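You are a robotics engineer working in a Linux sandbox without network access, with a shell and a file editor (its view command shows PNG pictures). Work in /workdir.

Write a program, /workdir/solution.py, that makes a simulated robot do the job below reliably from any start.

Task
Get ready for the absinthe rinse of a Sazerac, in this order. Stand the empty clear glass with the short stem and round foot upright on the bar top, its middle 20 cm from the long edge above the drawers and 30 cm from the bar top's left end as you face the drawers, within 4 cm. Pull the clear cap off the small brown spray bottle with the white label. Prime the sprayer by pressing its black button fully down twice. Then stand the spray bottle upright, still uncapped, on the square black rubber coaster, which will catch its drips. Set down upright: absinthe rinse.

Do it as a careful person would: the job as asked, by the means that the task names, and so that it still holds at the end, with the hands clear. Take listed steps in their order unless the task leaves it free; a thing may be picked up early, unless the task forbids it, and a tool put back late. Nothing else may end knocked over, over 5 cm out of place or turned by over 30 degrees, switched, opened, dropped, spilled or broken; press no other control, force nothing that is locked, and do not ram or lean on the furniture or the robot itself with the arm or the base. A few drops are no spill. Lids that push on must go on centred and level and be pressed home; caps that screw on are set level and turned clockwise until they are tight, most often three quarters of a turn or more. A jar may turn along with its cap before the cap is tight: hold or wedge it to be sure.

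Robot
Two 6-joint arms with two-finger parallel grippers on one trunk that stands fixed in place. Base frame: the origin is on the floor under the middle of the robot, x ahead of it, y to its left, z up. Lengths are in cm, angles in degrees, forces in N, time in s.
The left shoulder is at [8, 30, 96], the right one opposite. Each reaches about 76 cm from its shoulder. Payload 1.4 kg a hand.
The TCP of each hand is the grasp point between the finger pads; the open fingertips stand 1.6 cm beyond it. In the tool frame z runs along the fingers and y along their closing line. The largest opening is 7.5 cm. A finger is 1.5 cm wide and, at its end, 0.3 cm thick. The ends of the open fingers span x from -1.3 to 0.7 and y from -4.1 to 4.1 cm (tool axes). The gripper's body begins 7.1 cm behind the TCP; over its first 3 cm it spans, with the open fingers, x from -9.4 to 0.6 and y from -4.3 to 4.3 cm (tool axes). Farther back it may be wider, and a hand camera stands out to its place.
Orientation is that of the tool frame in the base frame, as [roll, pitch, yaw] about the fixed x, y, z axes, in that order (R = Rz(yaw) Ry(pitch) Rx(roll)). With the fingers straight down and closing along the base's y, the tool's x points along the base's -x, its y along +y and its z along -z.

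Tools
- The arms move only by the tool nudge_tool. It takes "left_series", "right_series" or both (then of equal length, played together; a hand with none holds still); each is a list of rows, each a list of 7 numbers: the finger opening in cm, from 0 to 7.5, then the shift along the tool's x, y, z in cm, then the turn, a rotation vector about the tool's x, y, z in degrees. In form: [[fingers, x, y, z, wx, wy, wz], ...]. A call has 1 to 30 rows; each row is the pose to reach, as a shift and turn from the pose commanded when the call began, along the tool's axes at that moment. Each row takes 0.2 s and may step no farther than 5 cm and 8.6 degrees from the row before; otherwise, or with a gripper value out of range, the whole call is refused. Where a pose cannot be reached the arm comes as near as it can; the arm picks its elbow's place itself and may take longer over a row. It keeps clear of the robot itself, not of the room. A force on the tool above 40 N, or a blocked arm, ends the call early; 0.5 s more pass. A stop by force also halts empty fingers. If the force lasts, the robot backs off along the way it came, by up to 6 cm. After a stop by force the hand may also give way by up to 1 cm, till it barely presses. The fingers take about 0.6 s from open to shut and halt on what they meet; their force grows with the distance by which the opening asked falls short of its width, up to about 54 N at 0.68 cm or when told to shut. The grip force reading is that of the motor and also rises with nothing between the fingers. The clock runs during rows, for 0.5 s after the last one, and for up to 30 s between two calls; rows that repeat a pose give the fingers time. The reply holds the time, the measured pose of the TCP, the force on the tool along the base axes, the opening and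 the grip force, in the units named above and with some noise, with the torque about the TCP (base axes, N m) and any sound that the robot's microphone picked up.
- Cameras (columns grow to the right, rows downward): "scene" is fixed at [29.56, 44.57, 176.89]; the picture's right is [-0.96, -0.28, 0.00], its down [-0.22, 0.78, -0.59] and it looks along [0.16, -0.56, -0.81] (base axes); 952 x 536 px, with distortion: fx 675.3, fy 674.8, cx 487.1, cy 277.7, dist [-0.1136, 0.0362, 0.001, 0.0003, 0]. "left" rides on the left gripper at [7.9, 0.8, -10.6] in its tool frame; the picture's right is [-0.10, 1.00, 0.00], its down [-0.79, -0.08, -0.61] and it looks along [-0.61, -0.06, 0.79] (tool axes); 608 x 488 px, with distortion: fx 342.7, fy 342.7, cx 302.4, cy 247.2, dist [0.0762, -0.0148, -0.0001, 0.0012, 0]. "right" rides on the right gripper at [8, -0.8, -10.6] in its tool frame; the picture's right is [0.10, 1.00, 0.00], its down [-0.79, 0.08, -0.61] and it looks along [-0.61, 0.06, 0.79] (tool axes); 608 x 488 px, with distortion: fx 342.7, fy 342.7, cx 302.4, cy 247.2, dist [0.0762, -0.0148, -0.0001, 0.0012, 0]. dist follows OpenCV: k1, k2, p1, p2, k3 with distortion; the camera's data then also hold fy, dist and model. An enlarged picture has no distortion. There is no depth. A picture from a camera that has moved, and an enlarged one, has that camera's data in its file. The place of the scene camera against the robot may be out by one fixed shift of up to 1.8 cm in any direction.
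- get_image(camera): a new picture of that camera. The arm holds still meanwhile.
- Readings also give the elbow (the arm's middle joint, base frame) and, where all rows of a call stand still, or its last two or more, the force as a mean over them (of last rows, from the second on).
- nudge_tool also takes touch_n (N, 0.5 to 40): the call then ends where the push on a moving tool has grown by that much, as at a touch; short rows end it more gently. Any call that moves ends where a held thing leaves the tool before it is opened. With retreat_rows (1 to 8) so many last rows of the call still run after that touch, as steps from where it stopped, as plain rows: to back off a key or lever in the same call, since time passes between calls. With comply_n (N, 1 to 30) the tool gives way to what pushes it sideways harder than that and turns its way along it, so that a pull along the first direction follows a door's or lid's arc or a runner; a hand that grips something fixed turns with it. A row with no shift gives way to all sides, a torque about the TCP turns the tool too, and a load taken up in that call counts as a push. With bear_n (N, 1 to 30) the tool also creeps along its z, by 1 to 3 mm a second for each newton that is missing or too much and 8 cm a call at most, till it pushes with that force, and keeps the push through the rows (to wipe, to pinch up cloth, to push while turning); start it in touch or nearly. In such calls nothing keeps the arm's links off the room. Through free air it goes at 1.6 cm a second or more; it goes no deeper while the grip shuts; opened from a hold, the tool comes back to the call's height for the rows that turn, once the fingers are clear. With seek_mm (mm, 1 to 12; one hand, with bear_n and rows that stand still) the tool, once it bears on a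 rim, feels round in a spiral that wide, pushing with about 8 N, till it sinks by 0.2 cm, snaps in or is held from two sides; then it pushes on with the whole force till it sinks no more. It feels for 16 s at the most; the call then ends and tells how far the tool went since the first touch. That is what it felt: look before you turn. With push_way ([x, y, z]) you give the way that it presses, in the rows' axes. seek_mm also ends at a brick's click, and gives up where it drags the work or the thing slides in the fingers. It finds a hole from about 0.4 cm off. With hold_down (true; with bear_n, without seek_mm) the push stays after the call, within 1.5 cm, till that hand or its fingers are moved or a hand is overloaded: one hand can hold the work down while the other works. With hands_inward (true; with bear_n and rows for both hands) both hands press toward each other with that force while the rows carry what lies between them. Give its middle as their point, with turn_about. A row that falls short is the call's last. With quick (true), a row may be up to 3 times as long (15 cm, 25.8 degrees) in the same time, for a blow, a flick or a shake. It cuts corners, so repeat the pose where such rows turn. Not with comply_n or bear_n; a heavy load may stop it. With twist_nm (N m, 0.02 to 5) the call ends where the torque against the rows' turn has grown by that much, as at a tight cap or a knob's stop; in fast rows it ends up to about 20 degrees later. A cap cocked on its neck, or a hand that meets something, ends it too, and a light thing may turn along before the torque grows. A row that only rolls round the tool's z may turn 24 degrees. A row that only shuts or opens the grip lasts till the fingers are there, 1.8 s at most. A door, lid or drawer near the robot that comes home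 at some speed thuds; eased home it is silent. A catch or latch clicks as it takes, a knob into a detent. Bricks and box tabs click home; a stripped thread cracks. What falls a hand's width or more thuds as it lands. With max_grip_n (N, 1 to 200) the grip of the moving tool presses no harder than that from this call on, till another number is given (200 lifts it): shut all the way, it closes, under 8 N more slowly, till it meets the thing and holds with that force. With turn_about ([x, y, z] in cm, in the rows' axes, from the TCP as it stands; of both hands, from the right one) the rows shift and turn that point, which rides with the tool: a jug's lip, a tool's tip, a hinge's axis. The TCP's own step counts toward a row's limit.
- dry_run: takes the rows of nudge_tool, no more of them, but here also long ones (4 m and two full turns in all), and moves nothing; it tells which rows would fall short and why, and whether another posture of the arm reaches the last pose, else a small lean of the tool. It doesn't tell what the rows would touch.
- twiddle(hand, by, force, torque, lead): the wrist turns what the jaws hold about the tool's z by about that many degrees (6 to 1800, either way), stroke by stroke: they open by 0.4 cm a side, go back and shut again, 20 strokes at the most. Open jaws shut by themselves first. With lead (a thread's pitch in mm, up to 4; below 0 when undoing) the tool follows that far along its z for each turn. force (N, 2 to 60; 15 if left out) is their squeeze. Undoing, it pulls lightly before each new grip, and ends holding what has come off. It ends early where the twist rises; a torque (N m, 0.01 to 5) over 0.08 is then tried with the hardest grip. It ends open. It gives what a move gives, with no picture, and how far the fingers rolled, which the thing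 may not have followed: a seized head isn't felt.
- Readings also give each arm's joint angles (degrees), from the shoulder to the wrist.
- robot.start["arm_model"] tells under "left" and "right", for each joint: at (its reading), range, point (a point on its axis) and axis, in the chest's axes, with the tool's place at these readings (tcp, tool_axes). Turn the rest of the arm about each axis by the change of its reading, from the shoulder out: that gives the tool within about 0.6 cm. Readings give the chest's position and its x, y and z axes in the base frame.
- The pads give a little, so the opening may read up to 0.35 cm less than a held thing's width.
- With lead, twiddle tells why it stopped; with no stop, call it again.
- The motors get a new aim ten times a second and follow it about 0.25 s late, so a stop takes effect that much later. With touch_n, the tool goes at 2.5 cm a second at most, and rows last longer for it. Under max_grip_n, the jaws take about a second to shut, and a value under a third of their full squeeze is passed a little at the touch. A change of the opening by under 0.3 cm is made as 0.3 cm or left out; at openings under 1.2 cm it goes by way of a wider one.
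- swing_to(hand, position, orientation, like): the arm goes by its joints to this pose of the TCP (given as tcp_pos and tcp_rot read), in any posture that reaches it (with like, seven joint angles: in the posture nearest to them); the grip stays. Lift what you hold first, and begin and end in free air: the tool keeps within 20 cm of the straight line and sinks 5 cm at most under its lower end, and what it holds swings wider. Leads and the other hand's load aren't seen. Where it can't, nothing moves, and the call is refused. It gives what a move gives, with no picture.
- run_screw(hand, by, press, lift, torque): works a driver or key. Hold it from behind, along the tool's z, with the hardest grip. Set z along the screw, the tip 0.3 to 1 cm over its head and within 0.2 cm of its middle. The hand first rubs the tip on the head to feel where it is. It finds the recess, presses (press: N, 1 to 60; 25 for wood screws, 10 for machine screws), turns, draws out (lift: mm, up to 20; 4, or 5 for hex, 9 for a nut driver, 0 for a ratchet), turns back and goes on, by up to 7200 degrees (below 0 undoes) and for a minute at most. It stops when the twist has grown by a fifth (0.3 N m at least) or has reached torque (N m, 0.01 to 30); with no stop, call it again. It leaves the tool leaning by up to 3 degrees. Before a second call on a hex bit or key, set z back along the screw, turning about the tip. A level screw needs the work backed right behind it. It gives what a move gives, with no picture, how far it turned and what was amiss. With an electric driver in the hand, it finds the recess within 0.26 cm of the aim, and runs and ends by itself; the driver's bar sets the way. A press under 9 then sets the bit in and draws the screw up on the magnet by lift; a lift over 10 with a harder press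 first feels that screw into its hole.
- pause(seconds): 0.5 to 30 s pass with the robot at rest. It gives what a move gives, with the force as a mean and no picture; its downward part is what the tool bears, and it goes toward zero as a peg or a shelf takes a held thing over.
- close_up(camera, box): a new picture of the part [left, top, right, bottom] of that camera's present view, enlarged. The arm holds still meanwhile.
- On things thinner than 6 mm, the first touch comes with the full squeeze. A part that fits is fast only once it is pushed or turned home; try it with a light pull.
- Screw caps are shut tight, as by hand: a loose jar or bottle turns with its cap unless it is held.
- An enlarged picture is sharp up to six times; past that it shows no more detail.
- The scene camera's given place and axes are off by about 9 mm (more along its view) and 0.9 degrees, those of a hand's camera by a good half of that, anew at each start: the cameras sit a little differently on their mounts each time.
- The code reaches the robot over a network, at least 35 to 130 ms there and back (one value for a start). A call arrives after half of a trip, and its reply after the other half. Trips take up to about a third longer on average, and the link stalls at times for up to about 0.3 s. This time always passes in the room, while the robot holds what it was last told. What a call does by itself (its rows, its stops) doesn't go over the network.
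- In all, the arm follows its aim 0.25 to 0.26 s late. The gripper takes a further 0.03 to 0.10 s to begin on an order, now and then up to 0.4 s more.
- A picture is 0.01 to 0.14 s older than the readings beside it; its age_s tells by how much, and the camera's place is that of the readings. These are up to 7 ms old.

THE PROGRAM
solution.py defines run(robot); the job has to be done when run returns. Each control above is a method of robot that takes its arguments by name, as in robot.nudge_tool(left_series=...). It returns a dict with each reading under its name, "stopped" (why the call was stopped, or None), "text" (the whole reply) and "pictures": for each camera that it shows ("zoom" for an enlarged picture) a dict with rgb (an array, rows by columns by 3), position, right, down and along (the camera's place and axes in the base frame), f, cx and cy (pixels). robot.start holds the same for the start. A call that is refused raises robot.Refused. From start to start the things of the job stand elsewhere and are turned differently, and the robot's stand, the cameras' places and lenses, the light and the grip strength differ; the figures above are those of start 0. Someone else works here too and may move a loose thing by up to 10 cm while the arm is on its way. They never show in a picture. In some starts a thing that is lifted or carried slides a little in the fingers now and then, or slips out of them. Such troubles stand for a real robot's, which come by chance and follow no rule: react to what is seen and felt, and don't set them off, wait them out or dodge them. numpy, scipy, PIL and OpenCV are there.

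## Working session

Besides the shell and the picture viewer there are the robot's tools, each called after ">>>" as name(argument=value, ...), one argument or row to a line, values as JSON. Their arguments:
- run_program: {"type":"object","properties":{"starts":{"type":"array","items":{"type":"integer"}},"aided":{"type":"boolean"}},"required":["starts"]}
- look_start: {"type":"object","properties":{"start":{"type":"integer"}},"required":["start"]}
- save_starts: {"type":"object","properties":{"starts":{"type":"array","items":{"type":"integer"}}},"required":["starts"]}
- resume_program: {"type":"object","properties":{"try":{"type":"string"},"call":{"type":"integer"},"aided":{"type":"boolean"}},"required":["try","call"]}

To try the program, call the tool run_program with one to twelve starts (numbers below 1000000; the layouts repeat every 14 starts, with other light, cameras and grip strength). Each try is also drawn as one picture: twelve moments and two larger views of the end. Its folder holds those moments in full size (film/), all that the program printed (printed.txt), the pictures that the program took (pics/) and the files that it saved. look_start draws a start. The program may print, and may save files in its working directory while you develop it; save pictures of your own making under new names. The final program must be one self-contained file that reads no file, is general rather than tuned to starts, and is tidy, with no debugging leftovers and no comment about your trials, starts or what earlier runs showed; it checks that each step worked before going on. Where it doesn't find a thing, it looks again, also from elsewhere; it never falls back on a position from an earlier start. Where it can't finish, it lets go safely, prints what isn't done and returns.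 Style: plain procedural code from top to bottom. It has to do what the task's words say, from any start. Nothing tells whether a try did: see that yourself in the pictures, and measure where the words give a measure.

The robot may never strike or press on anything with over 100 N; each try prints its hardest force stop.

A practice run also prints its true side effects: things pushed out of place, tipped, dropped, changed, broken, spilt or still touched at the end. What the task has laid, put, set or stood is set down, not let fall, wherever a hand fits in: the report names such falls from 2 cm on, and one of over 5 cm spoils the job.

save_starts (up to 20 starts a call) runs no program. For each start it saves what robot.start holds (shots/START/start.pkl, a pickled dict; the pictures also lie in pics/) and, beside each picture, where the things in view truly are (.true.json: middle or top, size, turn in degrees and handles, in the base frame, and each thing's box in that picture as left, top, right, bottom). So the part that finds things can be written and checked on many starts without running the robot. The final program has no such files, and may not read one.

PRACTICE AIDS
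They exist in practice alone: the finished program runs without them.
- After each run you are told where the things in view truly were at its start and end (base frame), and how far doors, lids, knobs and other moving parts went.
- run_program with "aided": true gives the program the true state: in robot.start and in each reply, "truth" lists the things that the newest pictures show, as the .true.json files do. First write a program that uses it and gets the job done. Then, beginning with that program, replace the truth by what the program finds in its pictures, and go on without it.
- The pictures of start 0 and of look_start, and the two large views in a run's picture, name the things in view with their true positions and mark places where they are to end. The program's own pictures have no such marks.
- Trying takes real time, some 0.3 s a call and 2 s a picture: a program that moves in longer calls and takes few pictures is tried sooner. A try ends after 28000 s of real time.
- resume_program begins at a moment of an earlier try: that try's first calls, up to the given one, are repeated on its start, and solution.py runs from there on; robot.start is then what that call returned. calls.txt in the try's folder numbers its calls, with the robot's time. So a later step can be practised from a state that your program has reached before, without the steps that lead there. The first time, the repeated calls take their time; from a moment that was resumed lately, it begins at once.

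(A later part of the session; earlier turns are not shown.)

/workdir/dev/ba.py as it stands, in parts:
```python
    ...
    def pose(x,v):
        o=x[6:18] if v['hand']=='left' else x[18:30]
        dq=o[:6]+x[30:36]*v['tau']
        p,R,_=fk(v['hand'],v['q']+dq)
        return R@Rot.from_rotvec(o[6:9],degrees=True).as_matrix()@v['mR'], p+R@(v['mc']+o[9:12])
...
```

View /workdir/pics/z.png

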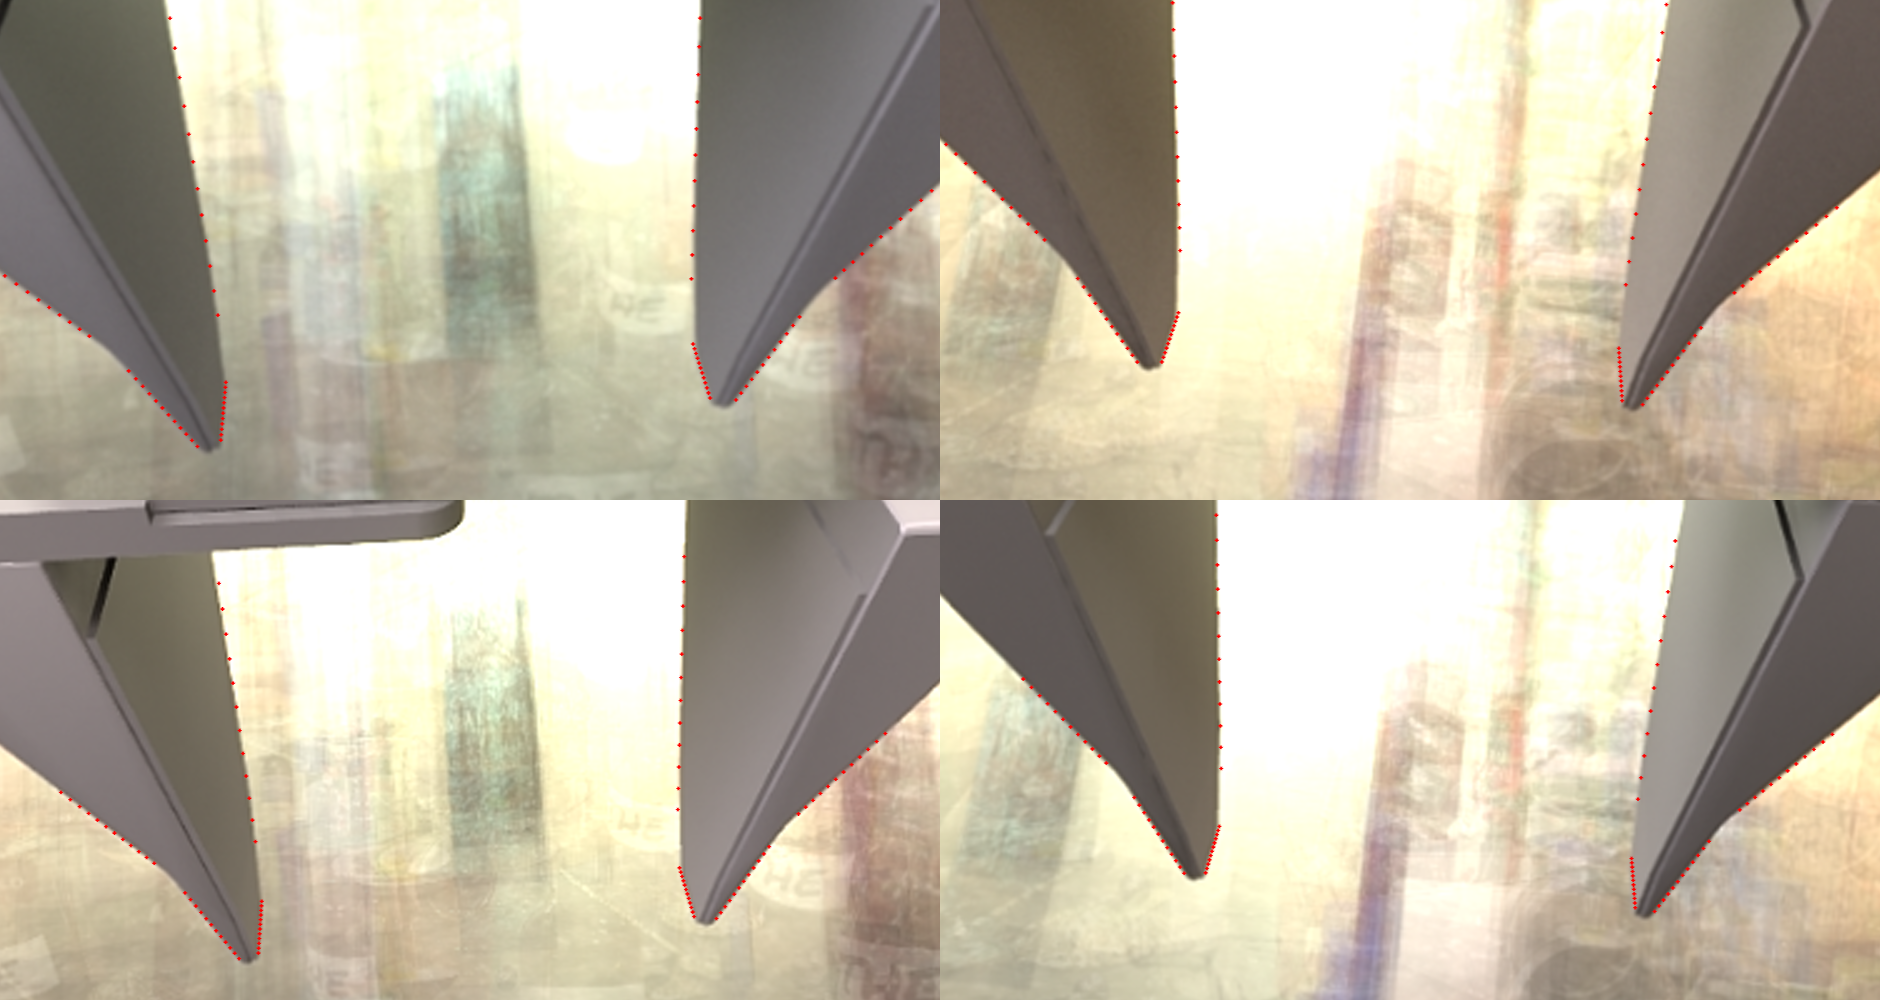

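```bash
cd /workdir && df -h . | tail -1 && ls runs/003_start2/pics | tail -4 && mkdir -p src && cat > src/10_base.py <<'EOF'
"""Absinthe rinse: place the glass, uncap and prime the atomiser, stand it on its coaster.

Lengths are in cm and angles in degrees, in the robot's base frame. A hand's pose is
(x, y, z, yaw, tilt): the fingers point towards `yaw`, raised by `tilt` from straight down,
and close along a level line.
"""
import cv2
import numpy as np
from scipy.optimize import least_squares
from scipy.spatial.transform import Rotation

BAR_Z = 93.0
HANDS = ('left', 'right')
OUTWARD = {'left': 1.0, 'right': -1.0}
ARM_BASE = {'left': np.array([6.0, 30.0, 96.0]), 'right': np.array([6.0, -30.0, 96.0])}
UPPER_ARM, FOREARM, WRIST_LINK, ELBOW_KINK = 26.4, 25.23, 7.39, 13.76
WRIST_TO_TCP = np.array([4.35, 0.0, 16.66])
OPEN = 7.5
UP = np.array([0.0, 0.0, 1.0])


# ---------------------------------------------------------------- kinematics

def turn(vector):
    return Rotation.from_rotvec(vector, degrees=True).as_matrix()


def heading(yaw):
    yaw = np.radians(yaw)
    return np.stack([np.cos(yaw), np.sin(yaw), 0 * yaw], -1)


def bearing(vector):
    return np.degrees(np.arctan2(vector[..., 1], vector[..., 0]))


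def tool_axes(pose):
    ahead, tilt = heading(pose[..., 3]), np.radians(pose[..., 4:5])
    x = -np.cos(tilt) * ahead - np.sin(tilt) * UP
    z = np.sin(tilt) * ahead - np.cos(tilt) * UP
    return np.stack([x, np.cross(z, x), z], -1)


def joint_angles(hand, tcp, axes):
    """The six joint angles for a tool pose, and the distance from shoulder to wrist."""
    x, y, z = axes[..., 0], axes[..., 1], axes[..., 2]
    centre = tcp - axes @ WRIST_TO_TCP - ARM_BASE[hand]
    swing = bearing(centre)
    ahead, across = heading(swing), heading(swing + 90)
    side = np.arcsin(np.clip((z * across).sum(-1), -1, 1))
    pitch = np.arctan2((z * ahead).sum(-1), z[..., 2]) % (2 * np.pi)
    out = np.hypot(centre[..., 0], centre[..., 1]) - 2.0 - WRIST_LINK * np.sin(pitch)
    high = centre[..., 2] - WRIST_LINK * np.cos(pitch)
    span = np.hypot(out, high)
    bend = np.arccos(np.clip((span ** 2 - UPPER_ARM ** 2 - FOREARM ** 2) / (2 * UPPER_ARM * FOREARM), -1, 1))
    shoulder = np.arctan2(out, high) - np.arctan2(FOREARM * np.sin(bend), UPPER_ARM + FOREARM * np.cos(bend))
    elbow = bend + np.radians(ELBOW_KINK)
    back = -np.cos(pitch)[..., None] * ahead + np.sin(pitch)[..., None] * UP
    roll = np.arctan2((back * y).sum(-1), -(back * x).sum(-1))
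    angles = [np.radians(swing), shoulder, elbow, pitch - shoulder - elbow, side, roll]
    return np.degrees(np.stack(angles, -1)), span


def arm_frames(hand, angles):
    """TCP and tool axes for joint angles, and the shoulder, elbow, wrist and wrist centre."""
    ahead, across = heading(angles[..., 0]), heading(angles[..., 0] + 90)
    shoulder, elbow, wrist, side, roll = (np.radians(angles[..., k:k + 1]) for k in range(1, 6))
    pitch = shoulder + elbow + wrist
    joints = [ARM_BASE[hand] + 2.0 * ahead]
    for length, slope in ((UPPER_ARM, shoulder), (FOREARM, shoulder + elbow - np.radians(ELBOW_KINK)),
                          (WRIST_LINK, pitch)):
        link = np.sin(slope) * ahead + np.cos(slope) * UP
        joints.append(joints[-1] + length * link)
    z = np.cos(side) * link + np.sin(side) * across
    back = -np.cos(pitch) * ahead + np.sin(pitch) * UP
    x = -np.cos(roll) * back - np.sin(roll) * np.cross(z, back)
    axes = np.stack([x, np.cross(z, x), z], -1)
    return joints[-1] + axes @ WRIST_TO_TCP, axes, joints


def joint_errors(state, hand, angles):
    """By how much each joint truly stands off its reading: a steady offset and sag under gravity."""
    lever = np.sin(np.radians(np.cumsum(angles[..., 1:4], -1) - [0, ELBOW_KINK, 0]))
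    torque = np.cumsum((lever * [8.5, 5.0, 1.4])[..., ::-1], -1)[..., ::-1]
    errors = np.zeros(angles.shape) + state['offsets'][hand]
    errors[..., 1:4] += state['sag'] * (torque - [9.0, 5.5, 0.9])
    return errors


def read_pose(reply, hand):
    axes = Rotation.from_euler('xyz', reply[hand + '_tcp_rot'], degrees=True).as_matrix()
    return np.array(reply[hand + '_tcp_pos'], float), axes


def true_frame(state, hand):
    angles = joint_angles(hand, *read_pose(state['reply'], hand))[0]
    return arm_frames(hand, angles + joint_errors(state, hand, angles))[:2]


def true_pose(state, hand):
    tcp, axes = true_frame(state, hand)
    yaw = bearing(axes[:, 1]) - 90
    tilt = np.degrees(np.arctan2(axes[:, 2] @ heading(yaw), -axes[2, 2]))
    return np.array([*tcp, (yaw + 180) % 360 - 180, tilt])


def motor_frames(state, hand, poses):
    """The poses to command so that the hand truly comes to `poses`."""
    angles = joint_angles(hand, poses[..., :3], tool_axes(poses))[0]
    return arm_frames(hand, angles - joint_errors(state, hand, angles))[:2]


# ---------------------------------------------------------------- motion

def between(start, end, step, eased=False):
    """Poses from `start` (left out) to `end`, about `step` cm or twice as many degrees apart."""
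    change = np.asarray(end, float) - start
    size = max(np.linalg.norm(change[:3]), np.linalg.norm(change[3:]) / 1.8)
    count = int(size / step * (1.5 if eased else 1.0)) + 1
    share = np.arange(1, count + 1) / count
    if eased:
        share = share ** 2 * (3 - 2 * share)
    return start + share[:, None] * change


def send(state, hand, poses, **options):
    """Plays poses on one arm, a row each. Returns why it was stopped, or None."""
    tcps, frames = motor_frames(state, hand, np.asarray(poses))
    for first in range(0, len(poses), 30):
        origin, axes = state['command'][hand]
        shifts = (tcps[first:first + 30] - origin) @ axes
        turns = Rotation.from_matrix(axes.T @ frames[first:first + 30]).as_rotvec(degrees=True)
        rows = [[state['grip'][hand], *row] for row in np.round(np.hstack([shifts, turns]), 4).tolist()]
        state['reply'] = state['robot'].nudge_tool(**{hand + '_series': rows}, **options)
        if state['reply']['stopped']:
            state['command'][hand] = read_pose(state['reply'], hand)
            state['aim'][hand] = true_pose(state, hand)
            return state['reply']['stopped']
        last = first + len(rows) - 1
        state['command'][hand] = tcps[last], frames[last]
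        state['aim'][hand] = np.array(poses[last])
    return None


def move(state, hand, waypoints, step=3.0, eased=False, **options):
    poses, here = [], state['aim'][hand]
    for waypoint in waypoints:
        poses.extend(between(here, waypoint, step, eased))
        here = poses[-1]
    return send(state, hand, poses + [here], **options)


def set_grip(state, hand, opening, **options):
    state['grip'][hand] = float(opening)
    rows = [[float(opening), 0, 0, 0, 0, 0, 0]] * 4
    state['reply'] = state['robot'].nudge_tool(**{hand + '_series': rows}, **options)
    return state['reply'][hand + '_grip_width']


def polar_pose(hand, swing, reach, z, tilt, skew=0.0):
    """A pose given from the arm's base; `swing` and `skew` count outward, away from the other arm."""
    swing, skew = OUTWARD[hand] * swing, OUTWARD[hand] * skew
    return np.array([*(ARM_BASE[hand] + reach * heading(swing))[:2], z, swing + skew, tilt])


def new_state(robot):
    state = {'robot': robot, 'reply': robot.start, 'grip': dict.fromkeys(HANDS, OPEN), 'sag': np.zeros(3),
             'offsets': {hand: np.zeros(6) for hand in HANDS},
             'command': {hand: read_pose(robot.start, hand) for hand in HANDS}}
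    state['aim'] = {hand: true_pose(state, hand) for hand in HANDS}
    return state
EOF
cat > dev/rec.py <<'EOF'


# ---- development recorder
import pickle as _pk, time as _tm, traceback as _tb, builtins as _bi
class _Rec:
    def __init__(s, robot):
        s._r = robot; s.start = robot.start; s.Refused = robot.Refused; s.log = []
    def __getattr__(s, name):
        def call(**kw):
            r = getattr(s._r, name)(**kw)
            q = {k: v for k, v in r.items() if k != 'pictures'}
            q['pictures'] = {c: dict({k: v for k, v in p.items() if k != 'rgb'}) for c, p in r['pictures'].items()}
            s.log.append((name, kw, q))
            return r
        return call
_run = run
_lines = []
def print(*a):
    _lines.append(' '.join(str(x) for x in a))
def run(robot):
    rec = _Rec(robot)
    np.set_printoptions(suppress=True, precision=2, linewidth=200)
    try:
        _run(rec)
    except Exception:
        _lines.append(_tb.format_exc()); _bi.print(_tb.format_exc()[-600:])
    _pk.dump(dict(start=robot.start, log=rec.log), open('log.pkl', 'wb'))
    open('log.txt', 'w').write('\n'.join(_lines) + '\n')
    _bi.print('\n'.join(_lines[-2:])[-400:])
EOF
cat > dev/survey0.py <<'EOF'

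SURVEY = ((30, 34, 110, 22, 0), (-5, 38, 110, 27, 0), (-42, 41, 110, 30, 0), (-25, 47, 113, 48, -30), (-25, 50, 114, 62, 15))
def run(robot):
    S = new_state(robot)
    for left in (0, 452):
        for top in (0, 254):
            robot.close_up(camera='scene', box=[left, top, left + 500, top + 282])
    for h in HANDS:
        move(S, h, [polar_pose(h, 25, 28, 110, 18)])
    for h in HANDS:
        for v in SURVEY:
            p = polar_pose(h, *v)
            st = move(S, h, [p])
            robot.get_image(camera=h)
            print(h, v, st, true_pose(S, h) - p, [k for k in S['reply'] if 'reach' in k])
        if SWEEP:
            for g in (5.0, 2.5, 0.0, 7.5):
                print(set_grip(S, h, g)); robot.get_image(camera=h)
        move(S, h, [polar_pose(h, 25, 28, 110, 18)])
SWEEP = True
EOF
cat src/10_base.py dev/survey0.py dev/rec.py > solution.py; python3 - <<'EOF'
import numpy as np
np.set_printoptions(suppress=True, precision=1, linewidth=200)
exec(open('/workdir/src/10_base.py').read()); exec(open('/workdir/dev/survey0.py').read())
for v in SURVEY+((25, 28, 110, 18),):
    p=polar_pose('left',*v); q,s=joint_angles('left',p[:3],tool_axes(p)); t,A,_=arm_frames('left',q); print(q,round(s,1),np.abs(t-p[:3]).max()<1e-6,np.abs(A-tool_axes(p)).max()<1e-6)
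EOF
```

```text
/dev/vda        252G  1.7G   80G   2% /
089_right.json
089_right.png
092_right.json
092_right.png
[30.  10.5 64.9 82.6  0.   0. ] 46.6 True True
[-5.  14.7 61.  77.3 -0.   0. ] 47.3 True True
[-42.   18.9  56.3  74.7   0.    0. ] 48.1 True True
[-18.   23.   50.7  64.6 -26.5  26.7] 49.0 True True
[-30.   11.7  74.8  32.9  17.5  -9.7] 44.5 True True
[25.   0.9 74.9 86.2  0.   0. ] 44.5 True True
```

>>> run_program(
  starts=[6,4,23],
)

```text
start 6: the program ran to its end; ended at 48 s after 44 calls; force stops 0; side effects: none; picture: runs/004_start6/film.png
truly, at the start (base frame, cm): footed glass middle [73.6, -5.5, 98.8], turned -172.0 degrees; bar top top [84.8, -15.0, 93.0], turned -90.0 degrees; absinthe atomiser middle [57.9, 4.2, 98.2], turned -127.0 degrees; atomiser button middle [57.9, 4.2, 104.3], slid to -0.0 (shut 0.0, open 0.4); rubber coaster middle [57.8, -8.5, 93.2], turned 118.0 degrees; atomiser cap middle [57.9, 4.2, 104.1], turned -127.0 degrees; top left bar cupboard drawer middle [72.1, 15.0, 77.7], slid to 0.0 (shut 0.0, open 45.5); second left bar cupboard drawer middle [72.1, 15.0, 63.4], slid to 0.0 (shut 0.0, open 45.5)
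truly, at the end (base frame, cm): footed glass middle [73.6, -5.5, 98.8], turned -172.0 degrees; bar top top [84.8, -15.0, 93.0], turned -90.0 degrees; absinthe atomiser middle [57.9, 4.2, 98.2], turned -127.0 degrees; atomiser button middle [57.9, 4.2, 104.3], slid to -0.0 (shut 0.0, open 0.4); rubber coaster middle [57.8, -8.5, 93.2], turned 118.0 degrees
truly, parts that move: atomiser button slides from 0 (shut) to 4 (open) mm: -0 at the start, -0 to -0 on the way, -0 at the end; top left bar cupboard drawer slides from 0 (shut) to 455 (open) mm: 0 at the start, 0 to 0 on the way, 0 at the end; second left bar cupboard drawer slides from 0 (shut) to 455 (open) mm: 0 at the start, 0 to 0 on the way, 0 at the end
0.0
7.49

start 4: the program ran to its end; ended at 47 s after 44 calls; force stops 0; side effects: none; picture: runs/004_start4/film.png
truly, at the start (base frame, cm): footed glass middle [50.8, -25.9, 98.8], turned -56.0 degrees; bar top top [69.8, -20.0, 93.0], turned -90.0 degrees; absinthe atomiser middle [67.1, -13.0, 98.2], turned -10.0 degrees; atomiser button middle [67.1, -13.0, 104.3], slid to -0.0 (shut 0.0, open 0.4); rubber coaster middle [38.9, -11.7, 93.2], turned -22.0 degrees; top left bar cupboard drawer middle [57.1, 10.0, 77.7], slid to 0.0 (shut 0.0, open 45.5); right bar cupboard drawer middle [57.1, -50.0, 77.7], slid to 0.0 (shut 0.0, open 45.5)
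truly, at the end (base frame, cm): footed glass middle [51.1, -18.9, 98.8], turned -61.0 degrees; bar top top [69.8, -20.0, 93.0], turned -90.0 degrees; absinthe atomiser middle [67.1, -13.0, 98.2], turned -10.0 degrees; atomiser button middle [67.1, -13.0, 104.3], slid to -0.0 (shut 0.0, open 0.4); rubber coaster middle [38.9, -11.7, 93.2], turned -22.0 degrees; right bar cupboard drawer middle [57.1, -50.0, 77.7], slid to 0.0 (shut 0.0, open 45.5)
truly, parts that move: atomiser button slides from 0 (shut) to 4 (open) mm: -0 at the start, -0 to -0 on the way, -0 at the end; top left bar cupboard drawer slides from 0 (shut) to 455 (open) mm: 0 at the start, 0 to 0 on the way, 0 at the end; right bar cupboard drawer slides from 0 (shut) to 455 (open) mm: 0 at the start, 0 to 0 on the way, 0 at the end
0.0
7.5

start 23: the program ran to its end; ended at 48 s after 44 calls; force stops 0; side effects: none; picture: runs/004_start23/film.png
truly, at the start (base frame, cm): footed glass middle [59.3, 14.7, 98.8], turned -143.0 degrees; bar top top [69.8, 10.0, 93.0], turned -90.0 degrees; absinthe atomiser middle [62.4, 33.6, 98.2], turned -66.0 degrees; atomiser button middle [62.4, 33.6, 104.3], slid to -0.0 (shut 0.0, open 0.4); rubber coaster middle [45.9, 1.2, 93.2], turned 39.0 degrees; atomiser cap middle [62.4, 33.6, 104.1], turned -66.0 degrees; top left bar cupboard drawer middle [57.1, 40.0, 77.7], slid to 0.0 (shut 0.0, open 45.5)
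truly, at the end (base frame, cm): footed glass middle [59.3, 14.7, 98.8], turned -143.0 degrees; bar top top [69.8, 10.0, 93.0], turned -90.0 degrees; absinthe atomiser middle [62.4, 33.6, 98.2], turned -66.0 degrees; atomiser button middle [62.4, 33.6, 104.3], slid to -0.0 (shut 0.0, open 0.4); rubber coaster middle [45.9, 1.2, 93.2], turned 39.0 degrees; atomiser cap middle [62.4, 33.6, 104.1], turned -66.0 degrees
truly, parts that move: atomiser button slides from 0 (shut) to 4 (open) mm: -0 at the start, -0 to -0 on the way, -0 at the end; top left bar cupboard drawer slides from 0 (shut) to 455 (open) mm: 0 at the start, 0 to 0 on the way, 0 at the end; gift box lid turns from 0 (shut) to 170 (open) degrees: -0 at the start, -0 to -0 on the way, -0 at the end
0.0
7.5
```

```bash
cd /workdir && sed -i 's/^SWEEP = True/SWEEP = False/' dev/survey0.py && cat src/10_base.py dev/survey0.py dev/rec.py > solution.py; cat runs/004_start6/log.txt; ls runs/004_start6/pics | grep png | tr '\n' ' '; head -12 runs/004_start6/calls.txt
```

```text
left (30, 34, 110, 22, 0) None [-0.26 -0.22 -0.08 -0.26 -0.3 ] []
left (-5, 38, 110, 27, 0) None [-0.41 -0.02 -0.19  0.11 -0.4 ] []
left (-42, 41, 110, 30, 0) None [-0.07  0.14  0.09  0.2   0.3 ] []
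left (-25, 47, 113, 48, -30) None [-0.14 -0.06 -0.02  0.   -0.3 ] []
left (-25, 50, 114, 62, 15) None [ 0.    0.12  0.04 -0.25 -0.1 ] []
4.99
2.5
0.0
7.49
right (30, 34, 110, 22, 0) None [-0.21  0.1  -0.03  0.23 -0.2 ] []
right (-5, 38, 110, 27, 0) None [-0.43 -0.24  0.06 -0.61  0.  ] []
right (-42, 41, 110, 30, 0) None [-0.02 -0.08  0.12 -0.5   0.6 ] []
right (-25, 47, 113, 48, -30) None [-0.14 -0.12  0.46 -0.42  0.3 ] []
right (-25, 50, 114, 62, 15) None [ 0.08 -0.1  -0.41  0.28 -0.5 ] []
4.99
2.5
0.0
7.49
000_left.png 000_right.png 000_scene.png 001_zoom.png 002_zoom.png 003_zoom.png 004_zoom.png 009_left.png 011_left.png 014_left.png 016_left.png 018_left.png 021_left.png 023_left.png 025_left.png 028_left.png 031_right.png 034_right.png 036_right.png 038_right.png 041_right.png 043_right.png 045_right.png 047_right.png 050_right.png 1 0.1 s close_up
2 0.1 s close_up
3 0.2 s close_up
4 0.2 s close_up
5 2.8 s nudge_tool
6 5.4 s nudge_tool
7 6.7 s nudge_tool
8 6.8 s get_image
9 9.2 s nudge_tool
10 9.2 s get_image
11 11.8 s nudge_tool
12 11.8 s get_image
```

>>> run_program(
  starts=[0,1,3,5,7,8,10,11,12,13,30,32],
)

```text
start 0: the program ran to its end; ended at 34 s after 28 calls; force stops 0; side effects: none; picture: runs/005_start0/film.png
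truly, at the start (base frame, cm): footed glass middle [66.8, -8.4, 98.8], turned 116.0 degrees; bar top top [74.8, -10.0, 93.0], turned -90.0 degrees; absinthe atomiser middle [47.6, 6.7, 98.2], turned -47.0 degrees; atomiser button middle [47.6, 6.7, 104.3], slid to -0.0 (shut 0.0, open 0.4); rubber coaster middle [43.5, -9.6, 93.2], turned 52.0 degrees; atomiser cap middle [47.6, 6.7, 104.1], turned -47.0 degrees; top left bar cupboard drawer middle [62.1, 20.0, 77.7], slid to 0.0 (shut 0.0, open 45.5)
truly, at the end (base frame, cm): footed glass middle [66.8, -8.4, 98.8], turned 116.0 degrees; bar top top [74.8, -10.0, 93.0], turned -90.0 degrees; absinthe atomiser middle [47.6, 6.7, 98.2], turned -47.0 degrees; atomiser button middle [47.6, 6.7, 104.3], slid to -0.0 (shut 0.0, open 0.4); rubber coaster middle [43.5, -9.6, 93.2], turned 52.0 degrees; atomiser cap middle [47.6, 6.7, 104.1], turned -47.0 degrees; right bar cupboard drawer middle [62.1, -40.0, 77.7], slid to 0.0 (shut 0.0, open 45.5)
truly, parts that move: atomiser button slides from 0 (shut) to 4 (open) mm: -0 at the start, -0 to -0 on the way, -0 at the end; top left bar cupboard drawer slides from 0 (shut) to 455 (open) mm: 0 at the start, 0 to 0 on the way, 0 at the end; right bar cupboard drawer slides from 0 (shut) to 455 (open) mm: 0 at the start, 0 to 0 on the way, 0 at the end
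right (-25, 47, 113, 48, -30) None [-0.03 -0.15 -0.15 -0.42 -0.2 ] []
right (-25, 50, 114, 62, 15) None [ 0.02 -0.13 -0.12  0.32 -0.4 ] []

start 1: the program ran to its end; ended at 34 s after 28 calls; force stops 0; side effects: none; picture: runs/005_start1/film.png
truly, at the start (base frame, cm): footed glass middle [61.6, 0.0, 98.8], turned -18.0 degrees; bar top top [74.8, -5.0, 93.0], turned -90.0 degrees; absinthe atomiser middle [53.9, 18.3, 98.2], turned -97.0 degrees; atomiser button middle [53.9, 18.3, 104.3], slid to -0.0 (shut 0.0, open 0.4); rubber coaster middle [44.9, 0.1, 93.2], turned 14.0 degrees; atomiser cap middle [53.9, 18.3, 104.1], turned -97.0 degrees; top left bar cupboard drawer middle [62.1, 25.0, 77.7], slid to 0.0 (shut 0.0, open 45.5)
truly, at the end (base frame, cm): footed glass middle [61.6, 0.0, 98.8], turned -18.0 degrees; bar top top [74.8, -5.0, 93.0], turned -90.0 degrees; absinthe atomiser middle [53.9, 18.3, 98.2], turned -97.0 degrees; atomiser button middle [53.9, 18.3, 104.3], slid to -0.0 (shut 0.0, open 0.4); rubber coaster middle [44.9, 0.1, 93.2], turned 14.0 degrees; atomiser cap middle [53.9, 18.3, 104.1], turned -97.0 degrees; right bar cupboard drawer middle [62.1, -35.0, 77.7], slid to 0.0 (shut 0.0, open 45.5)
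truly, parts that move: atomiser button slides from 0 (shut) to 4 (open) mm: -0 at the start, -0 to -0 on the way, -0 at the end; top left bar cupboard drawer slides from 0 (shut) to 455 (open) mm: 0 at the start, 0 to 0 on the way, 0 at the end; right bar cupboard drawer slides from 0 (shut) to 455 (open) mm: 0 at the start, 0 to 0 on the way, 0 at the end
right (-25, 47, 113, 48, -30) None [-0.05 -0.14  0.3  -0.55 -0.2 ] []
right (-25, 50, 114, 62, 15) None [ 0.02 -0.1  -0.21  0.11 -0.3 ] []

start 3: the program ran to its end; ended at 33 s after 28 calls; force stops 0; side effects: none; picture: runs/005_start3/film.png
truly, at the start (base frame, cm): footed glass middle [57.7, -43.2, 98.8], turned 69.0 degrees; bar top top [74.8, -35.0, 93.0], turned -90.0 degrees; absinthe atomiser middle [52.7, -10.9, 98.2], turned 115.0 degrees; atomiser button middle [52.7, -10.9, 104.3], slid to -0.0 (shut 0.0, open 0.4); rubber coaster middle [56.3, -30.5, 93.2], turned 21.0 degrees; atomiser cap middle [52.7, -10.9, 104.1], turned 115.0 degrees
truly, at the end (base frame, cm): footed glass middle [57.7, -43.2, 98.8], turned 69.0 degrees; bar top top [74.8, -35.0, 93.0], turned -90.0 degrees; absinthe atomiser middle [52.7, -10.9, 98.2], turned 115.0 degrees; atomiser button middle [52.7, -10.9, 104.3], slid to -0.0 (shut 0.0, open 0.4); rubber coaster middle [56.3, -30.5, 93.2], turned 21.0 degrees; atomiser cap middle [52.7, -10.9, 104.1], turned 115.0 degrees
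truly, parts that move: atomiser button slides from 0 (shut) to 4 (open) mm: -0 at the start, -0 to -0 on the way, -0 at the end; top left bar cupboard drawer slides from 0 (shut) to 455 (open) mm: 0 at the start, 0 to 0 on the way, 0 at the end
right (-25, 47, 113, 48, -30) None [-0.05 -0.03  0.14 -0.5   0.1 ] []
right (-25, 50, 114, 62, 15) None [ 0.07 -0.08 -0.23  0.31 -0.5 ] []

start 5: the program ran to its end; ended at 33 s after 28 calls; force stops 0; side effects: none; picture: runs/005_start5/film.png
truly, at the start (base frame, cm): footed glass middle [66.8, -3.3, 98.8], turned 110.0 degrees; bar top top [69.8, -10.0, 93.0], turned -90.0 degrees; absinthe atomiser middle [61.4, 17.1, 98.2], turned 19.0 degrees; atomiser button middle [61.4, 17.1, 104.3], slid to -0.0 (shut 0.0, open 0.4); rubber coaster middle [41.7, -5.3, 93.2], turned 178.0 degrees; atomiser cap middle [61.4, 17.1, 104.1], turned 19.0 degrees; top left bar cupboard drawer middle [57.1, 20.0, 77.7], slid to 0.0 (shut 0.0, open 45.5); right bar cupboard drawer middle [57.1, -40.0, 77.7], slid to 0.0 (shut 0.0, open 45.5)
truly, at the end (base frame, cm): footed glass middle [66.8, -3.3, 98.8], turned 110.0 degrees; bar top top [69.8, -10.0, 93.0], turned -90.0 degrees; absinthe atomiser middle [61.4, 17.1, 98.2], turned 19.0 degrees; atomiser button middle [61.4, 17.1, 104.3], slid to -0.0 (shut 0.0, open 0.4); rubber coaster middle [41.7, -5.3, 93.2], turned 178.0 degrees; atomiser cap middle [61.4, 17.1, 104.1], turned 19.0 degrees; right bar cupboard drawer middle [57.1, -40.0, 77.7], slid to 0.0 (shut 0.0, open 45.5)
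truly, parts that move: atomiser button slides from 0 (shut) to 4 (open) mm: -0 at the start, -0 to -0 on the way, -0 at the end; top left bar cupboard drawer slides from 0 (shut) to 455 (open) mm: 0 at the start, 0 to 0 on the way, 0 at the end; right bar cupboard drawer slides from 0 (shut) to 455 (open) mm: 0 at the start, 0 to 0 on the way, 0 at the end
right (-25, 47, 113, 48, -30) None [-0.18 -0.07  0.24 -0.53 -0.1 ] []
right (-25, 50, 114, 62, 15) None [-0.06 -0.07  0.01  0.29 -0.3 ] []

start 7: the program ran to its end; ended at 33 s after 28 calls; force stops 0; side effects: none; picture: runs/005_start7/film.png
truly, at the start (base frame, cm): footed glass middle [66.5, -11.0, 98.8], turned 172.0 degrees; bar top top [74.8, -15.0, 93.0], turned -90.0 degrees; absinthe atomiser middle [53.3, -1.0, 98.2], turned 172.0 degrees; atomiser button middle [53.3, -1.0, 104.3], slid to -0.0 (shut 0.0, open 0.4); rubber coaster middle [49.7, -15.9, 93.2], turned -117.0 degrees; atomiser cap middle [53.3, -1.0, 104.1], turned 172.0 degrees; top left bar cupboard drawer middle [62.1, 15.0, 77.7], slid to 0.0 (shut 0.0, open 45.5)
truly, at the end (base frame, cm): footed glass middle [66.5, -11.0, 98.8], turned 172.0 degrees; bar top top [74.8, -15.0, 93.0], turned -90.0 degrees; absinthe atomiser middle [53.3, -1.0, 98.2], turned 172.0 degrees; atomiser button middle [53.3, -1.0, 104.3], slid to -0.0 (shut 0.0, open 0.4); rubber coaster middle [49.7, -15.9, 93.2], turned -117.0 degrees; right bar cupboard drawer middle [62.1, -45.0, 77.7], slid to 0.0 (shut 0.0, open 45.5)
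truly, parts that move: atomiser button slides from 0 (shut) to 4 (open) mm: -0 at the start, -0 to -0 on the way, -0 at the end; top left bar cupboard drawer slides from 0 (shut) to 455 (open) mm: 0 at the start, 0 to 0 on the way, 0 at the end; right bar cupboard drawer slides from 0 (shut) to 455 (open) mm: 0 at the start, 0 to 0 on the way, 0 at the end
right (-25, 47, 113, 48, -30) None [-0.14  0.05  0.25 -0.27 -0.1 ] []
right (-25, 50, 114, 62, 15) None [ 0.   -0.12 -0.04  0.14 -0.4 ] []

start 8: the program ran to its end; ended at 35 s after 28 calls; force stops 0; side effects: none; picture: runs/005_start8/film.png
truly, at the start (base frame, cm): footed glass middle [63.5, 3.7, 98.8], turned -40.0 degrees; bar top top [69.8, 0.0, 93.0], turned -90.0 degrees; absinthe atomiser middle [68.2, 14.5, 98.2], turned 124.0 degrees; atomiser button middle [68.2, 14.5, 104.3], slid to -0.0 (shut 0.0, open 0.4); rubber coaster middle [44.9, 2.0, 93.2], turned -11.0 degrees; top left bar cupboard drawer middle [57.1, 30.0, 77.7], slid to 0.0 (shut 0.0, open 45.5); atomiser cap middle [68.2, 14.5, 104.1], turned 124.0 degrees; right bar cupboard drawer middle [57.1, -30.0, 77.7], slid to 0.0 (shut 0.0, open 45.5)
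truly, at the end (base frame, cm): footed glass middle [63.5, 3.7, 98.8], turned -40.0 degrees; bar top top [69.8, 0.0, 93.0], turned -90.0 degrees; absinthe atomiser middle [68.2, 14.5, 98.2], turned 124.0 degrees; atomiser button middle [68.2, 14.5, 104.3], slid to -0.0 (shut 0.0, open 0.4); rubber coaster middle [44.9, 2.0, 93.2], turned -11.0 degrees; right bar cupboard drawer middle [57.1, -30.0, 77.7], slid to 0.0 (shut 0.0, open 45.5)
truly, parts that move: atomiser button slides from 0 (shut) to 4 (open) mm: -0 at the start, -0 to -0 on the way, -0 at the end; top left bar cupboard drawer slides from 0 (shut) to 455 (open) mm: 0 at the start, 0 to 0 on the way, 0 at the end; right bar cupboard drawer slides from 0 (shut) to 455 (open) mm: 0 at the start, 0 to 0 on the way, 0 at the end
right (-25, 47, 113, 48, -30) None [-0.2  -0.1   0.31 -0.52 -0.1 ] []
right (-25, 50, 114, 62, 15) None [ 0.1  -0.12 -0.11  0.11 -0.5 ] []

start 10: the program ran to its end; ended at 33 s after 28 calls; force stops 0; side effects: none; picture: runs/005_start10/film.png
truly, at the start (base frame, cm): footed glass middle [68.7, -2.6, 98.8], turned 84.0 degrees; bar top top [74.8, -15.0, 93.0], turned -90.0 degrees; absinthe atomiser middle [58.4, -4.1, 98.2], turned 133.0 degrees; atomiser button middle [58.4, -4.1, 104.3], slid to -0.0 (shut 0.0, open 0.4); rubber coaster middle [48.8, -6.8, 93.2], turned -124.0 degrees; top left bar cupboard drawer middle [62.1, 15.0, 77.7], slid to 0.0 (shut 0.0, open 45.5); atomiser cap middle [58.4, -4.1, 104.1], turned 133.0 degrees
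truly, at the end (base frame, cm): footed glass middle [68.7, -2.6, 98.8], turned 84.0 degrees; bar top top [74.8, -15.0, 93.0], turned -90.0 degrees; absinthe atomiser middle [58.4, -4.1, 98.2], turned 133.0 degrees; atomiser button middle [58.4, -4.1, 104.3], slid to -0.0 (shut 0.0, open 0.4); rubber coaster middle [48.8, -6.8, 93.2], turned -124.0 degrees; right bar cupboard drawer middle [62.1, -45.0, 77.7], slid to 0.0 (shut 0.0, open 45.5)
truly, parts that move: atomiser button slides from 0 (shut) to 4 (open) mm: -0 at the start, -0 to -0 on the way, -0 at the end; top left bar cupboard drawer slides from 0 (shut) to 455 (open) mm: 0 at the start, 0 to 0 on the way, 0 at the end; right bar cupboard drawer slides from 0 (shut) to 455 (open) mm: 0 at the start, 0 to 0 on the way, 0 at the end
right (-25, 47, 113, 48, -30) None [-0.12 -0.1   0.07 -0.37 -0.1 ] []
right (-25, 50, 114, 62, 15) None [ 0.11 -0.12 -0.15  0.3  -0.4 ] []

start 11: the program ran to its end; ended at 34 s after 28 calls; force stops 0; side effects: none; picture: runs/005_start11/film.png
truly, at the start (base frame, cm): footed glass middle [75.7, -24.1, 98.8], turned -179.0 degrees; bar top top [74.8, -25.0, 93.0], turned -90.0 degrees; absinthe atomiser middle [58.7, -0.6, 98.2], turned -141.0 degrees; atomiser button middle [58.7, -0.6, 104.3], slid to -0.0 (shut 0.0, open 0.4); rubber coaster middle [64.6, -15.4, 93.2], turned -14.0 degrees; atomiser cap middle [58.7, -0.6, 104.1], turned -141.0 degrees
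truly, at the end (base frame, cm): footed glass middle [75.7, -24.1, 98.8], turned -179.0 degrees; bar top top [74.8, -25.0, 93.0], turned -90.0 degrees; absinthe atomiser middle [58.7, -0.6, 98.2], turned -141.0 degrees; atomiser button middle [58.7, -0.6, 104.3], slid to -0.0 (shut 0.0, open 0.4); rubber coaster middle [64.6, -15.4, 93.2], turned -14.0 degrees
truly, parts that move: atomiser button slides from 0 (shut) to 4 (open) mm: -0 at the start, -0 to -0 on the way, -0 at the end; top left bar cupboard drawer slides from 0 (shut) to 455 (open) mm: 0 at the start, 0 to 0 on the way, 0 at the end; right bar cupboard drawer slides from 0 (shut) to 455 (open) mm: 0 at the start, 0 to 0 on the way, 0 at the end
right (-25, 47, 113, 48, -30) None [-0.28  0.16  0.29 -0.57 -0.1 ] []
right (-25, 50, 114, 62, 15) None [-0.03 -0.04 -0.08  0.32 -0.5 ] []

start 12: the program ran to its end; ended at 34 s after 28 calls; force stops 0; side effects: none; picture: runs/005_start12/film.png
truly, at the start (base frame, cm): footed glass middle [71.9, -13.9, 98.8], turned 35.0 degrees; bar top top [74.8, -25.0, 93.0], turned -90.0 degrees; absinthe atomiser middle [53.1, -2.1, 98.2], turned 126.0 degrees; atomiser button middle [53.1, -2.1, 104.3], slid to -0.0 (shut 0.0, open 0.4); rubber coaster middle [53.9, -11.3, 93.2], turned 101.0 degrees
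truly, at the end (base frame, cm): footed glass middle [71.9, -13.9, 98.8], turned 35.0 degrees; bar top top [74.8, -25.0, 93.0], turned -90.0 degrees; absinthe atomiser middle [53.1, -2.1, 98.2], turned 126.0 degrees; atomiser button middle [53.1, -2.1, 104.3], slid to -0.0 (shut 0.0, open 0.4); rubber coaster middle [53.9, -11.3, 93.2], turned 101.0 degrees
truly, parts that move: atomiser button slides from 0 (shut) to 4 (open) mm: -0 at the start, -0 to -0 on the way, -0 at the end; top left bar cupboard drawer slides from 0 (shut) to 455 (open) mm: 0 at the start, 0 to 0 on the way, 0 at the end; right bar cupboard drawer slides from 0 (shut) to 455 (open) mm: 0 at the start, 0 to 0 on the way, 0 at the end
right (-25, 47, 113, 48, -30) None [-0.24 -0.25 -0.01 -0.35 -0.3 ] []
right (-25, 50, 114, 62, 15) None [ 0.05 -0.09 -0.03  0.19 -0.2 ] []

start 13: the program ran to its end; ended at 35 s after 28 calls; force stops 0; side effects: none; picture: runs/005_start13/film.png
truly, at the start (base frame, cm): footed glass middle [68.4, -3.8, 98.8], turned -118.0 degrees; bar top top [69.8, 0.0, 93.0], turned -90.0 degrees; absinthe atomiser middle [63.4, 20.9, 98.2], turned 125.0 degrees; rubber coaster middle [46.5, 3.1, 93.2], turned -88.0 degrees; top left bar cupboard drawer middle [57.1, 30.0, 77.7], slid to 0.0 (shut 0.0, open 45.5)
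truly, at the end (base frame, cm): footed glass middle [68.4, -3.8, 98.8], turned -118.0 degrees; absinthe atomiser middle [63.4, 20.9, 98.2], turned 125.0 degrees; atomiser button middle [63.4, 20.9, 104.3], slid to -0.0 (shut 0.0, open 0.4); rubber coaster middle [46.5, 3.1, 93.2], turned -88.0 degrees; atomiser cap middle [63.4, 20.9, 104.1], turned 125.0 degrees; top left bar cupboard drawer middle [57.1, 30.0, 77.7], slid to 0.0 (shut 0.0, open 45.5); right bar cupboard drawer middle [57.1, -30.0, 77.7], slid to 0.0 (shut 0.0, open 45.5)
truly, parts that move: top left bar cupboard drawer slides from 0 (shut) to 455 (open) mm: 0 at the start, 0 to 0 on the way, 0 at the end; atomiser button slides from 0 (shut) to 4 (open) mm: -0 at the start, -0 to -0 on the way, -0 at the end; right bar cupboard drawer slides from 0 (shut) to 455 (open) mm: 0 at the start, 0 to 0 on the way, 0 at the end; light switch rocker turns from -7 (shut) to 7 (open) degrees: 7 at the start, 7 to 7 on the way, 7 at the end
right (-25, 47, 113, 48, -30) None [-0.41 -0.31 -0.08 -0.28 -0.4 ] []
right (-25, 50, 114, 62, 15) None [ 0.02 -0.08 -0.03  0.24 -0.3 ] []

start 30: the program ran to its end; ended at 35 s after 28 calls; force stops 0; side effects: none; picture: runs/005_start30/film.png
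truly, at the start (base frame, cm): footed glass middle [74.0, 4.7, 98.8], turned -138.0 degrees; bar top top [69.8, 0.0, 93.0], turned -90.0 degrees; absinthe atomiser middle [62.0, 22.1, 98.2], turned -119.0 degrees; atomiser button middle [62.0, 22.1, 104.3], slid to -0.0 (shut 0.0, open 0.4); rubber coaster middle [51.0, 3.9, 93.2], turned -31.0 degrees; atomiser cap middle [62.0, 22.1, 104.1], turned -119.0 degrees; top left bar cupboard drawer middle [57.1, 30.0, 77.7], slid to 0.0 (shut 0.0, open 45.5)
truly, at the end (base frame, cm): footed glass middle [74.0, 4.7, 98.8], turned -138.0 degrees; bar top top [69.8, 0.0, 93.0], turned -90.0 degrees; absinthe atomiser middle [62.0, 22.1, 98.2], turned -119.0 degrees; atomiser button middle [62.0, 22.1, 104.3], slid to -0.0 (shut 0.0, open 0.4); rubber coaster middle [51.0, 3.9, 93.2], turned -31.0 degrees; atomiser cap middle [62.0, 22.1, 104.1], turned -119.0 degrees; right bar cupboard drawer middle [57.1, -30.0, 77.7], slid to 0.0 (shut 0.0, open 45.5)
truly, parts that move: atomiser button slides from 0 (shut) to 4 (open) mm: -0 at the start, -0 to -0 on the way, -0 at the end; top left bar cupboard drawer slides from 0 (shut) to 455 (open) mm: 0 at the start, 0 to 0 on the way, 0 at the end; right bar cupboard drawer slides from 0 (shut) to 455 (open) mm: 0 at the start, 0 to 0 on the way, 0 at the end
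right (-25, 47, 113, 48, -30) None [-0.24 -0.25  0.08 -0.43 -0.3 ] []
right (-25, 50, 114, 62, 15) None [-0.04 -0.05 -0.22  0.34 -0.6 ] []

start 32: the program ran to its end; ended at 35 s after 28 calls; force stops 0; side effects: none; picture: runs/005_start32/film.png
truly, at the start (base frame, cm): footed glass middle [50.8, -25.9, 98.8], turned -56.0 degrees; bar top top [69.8, -20.0, 93.0], turned -90.0 degrees; absinthe atomiser middle [67.1, -13.0, 98.2], turned -10.0 degrees; atomiser button middle [67.1, -13.0, 104.3], slid to -0.0 (shut 0.0, open 0.4); rubber coaster middle [38.9, -11.7, 93.2], turned -22.0 degrees; top left bar cupboard drawer middle [57.1, 10.0, 77.7], slid to 0.0 (shut 0.0, open 45.5); right bar cupboard drawer middle [57.1, -50.0, 77.7], slid to 0.0 (shut 0.0, open 45.5)
truly, at the end (base frame, cm): footed glass middle [50.8, -25.9, 98.8], turned -56.0 degrees; bar top top [69.8, -20.0, 93.0], turned -90.0 degrees; absinthe atomiser middle [67.1, -13.0, 98.2], turned -10.0 degrees; atomiser button middle [67.1, -13.0, 104.3], slid to -0.0 (shut 0.0, open 0.4); rubber coaster middle [38.9, -11.7, 93.2], turned -22.0 degrees; right bar cupboard drawer middle [57.1, -50.0, 77.7], slid to 0.0 (shut 0.0, open 45.5)
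truly, parts that move: atomiser button slides from 0 (shut) to 4 (open) mm: -0 at the start, -0 to -0 on the way, -0 at the end; top left bar cupboard drawer slides from 0 (shut) to 455 (open) mm: 0 at the start, 0 to 0 on the way, 0 at the end; right bar cupboard drawer slides from 0 (shut) to 455 (open) mm: 0 at the start, 0 to 0 on the way, 0 at the end
right (-25, 47, 113, 48, -30) None [-0.15 -0.07 -0.08 -0.37 -0.3 ] []
right (-25, 50, 114, 62, 15) None [ 0.09 -0.    0.03  0.25 -0.2 ] []
```

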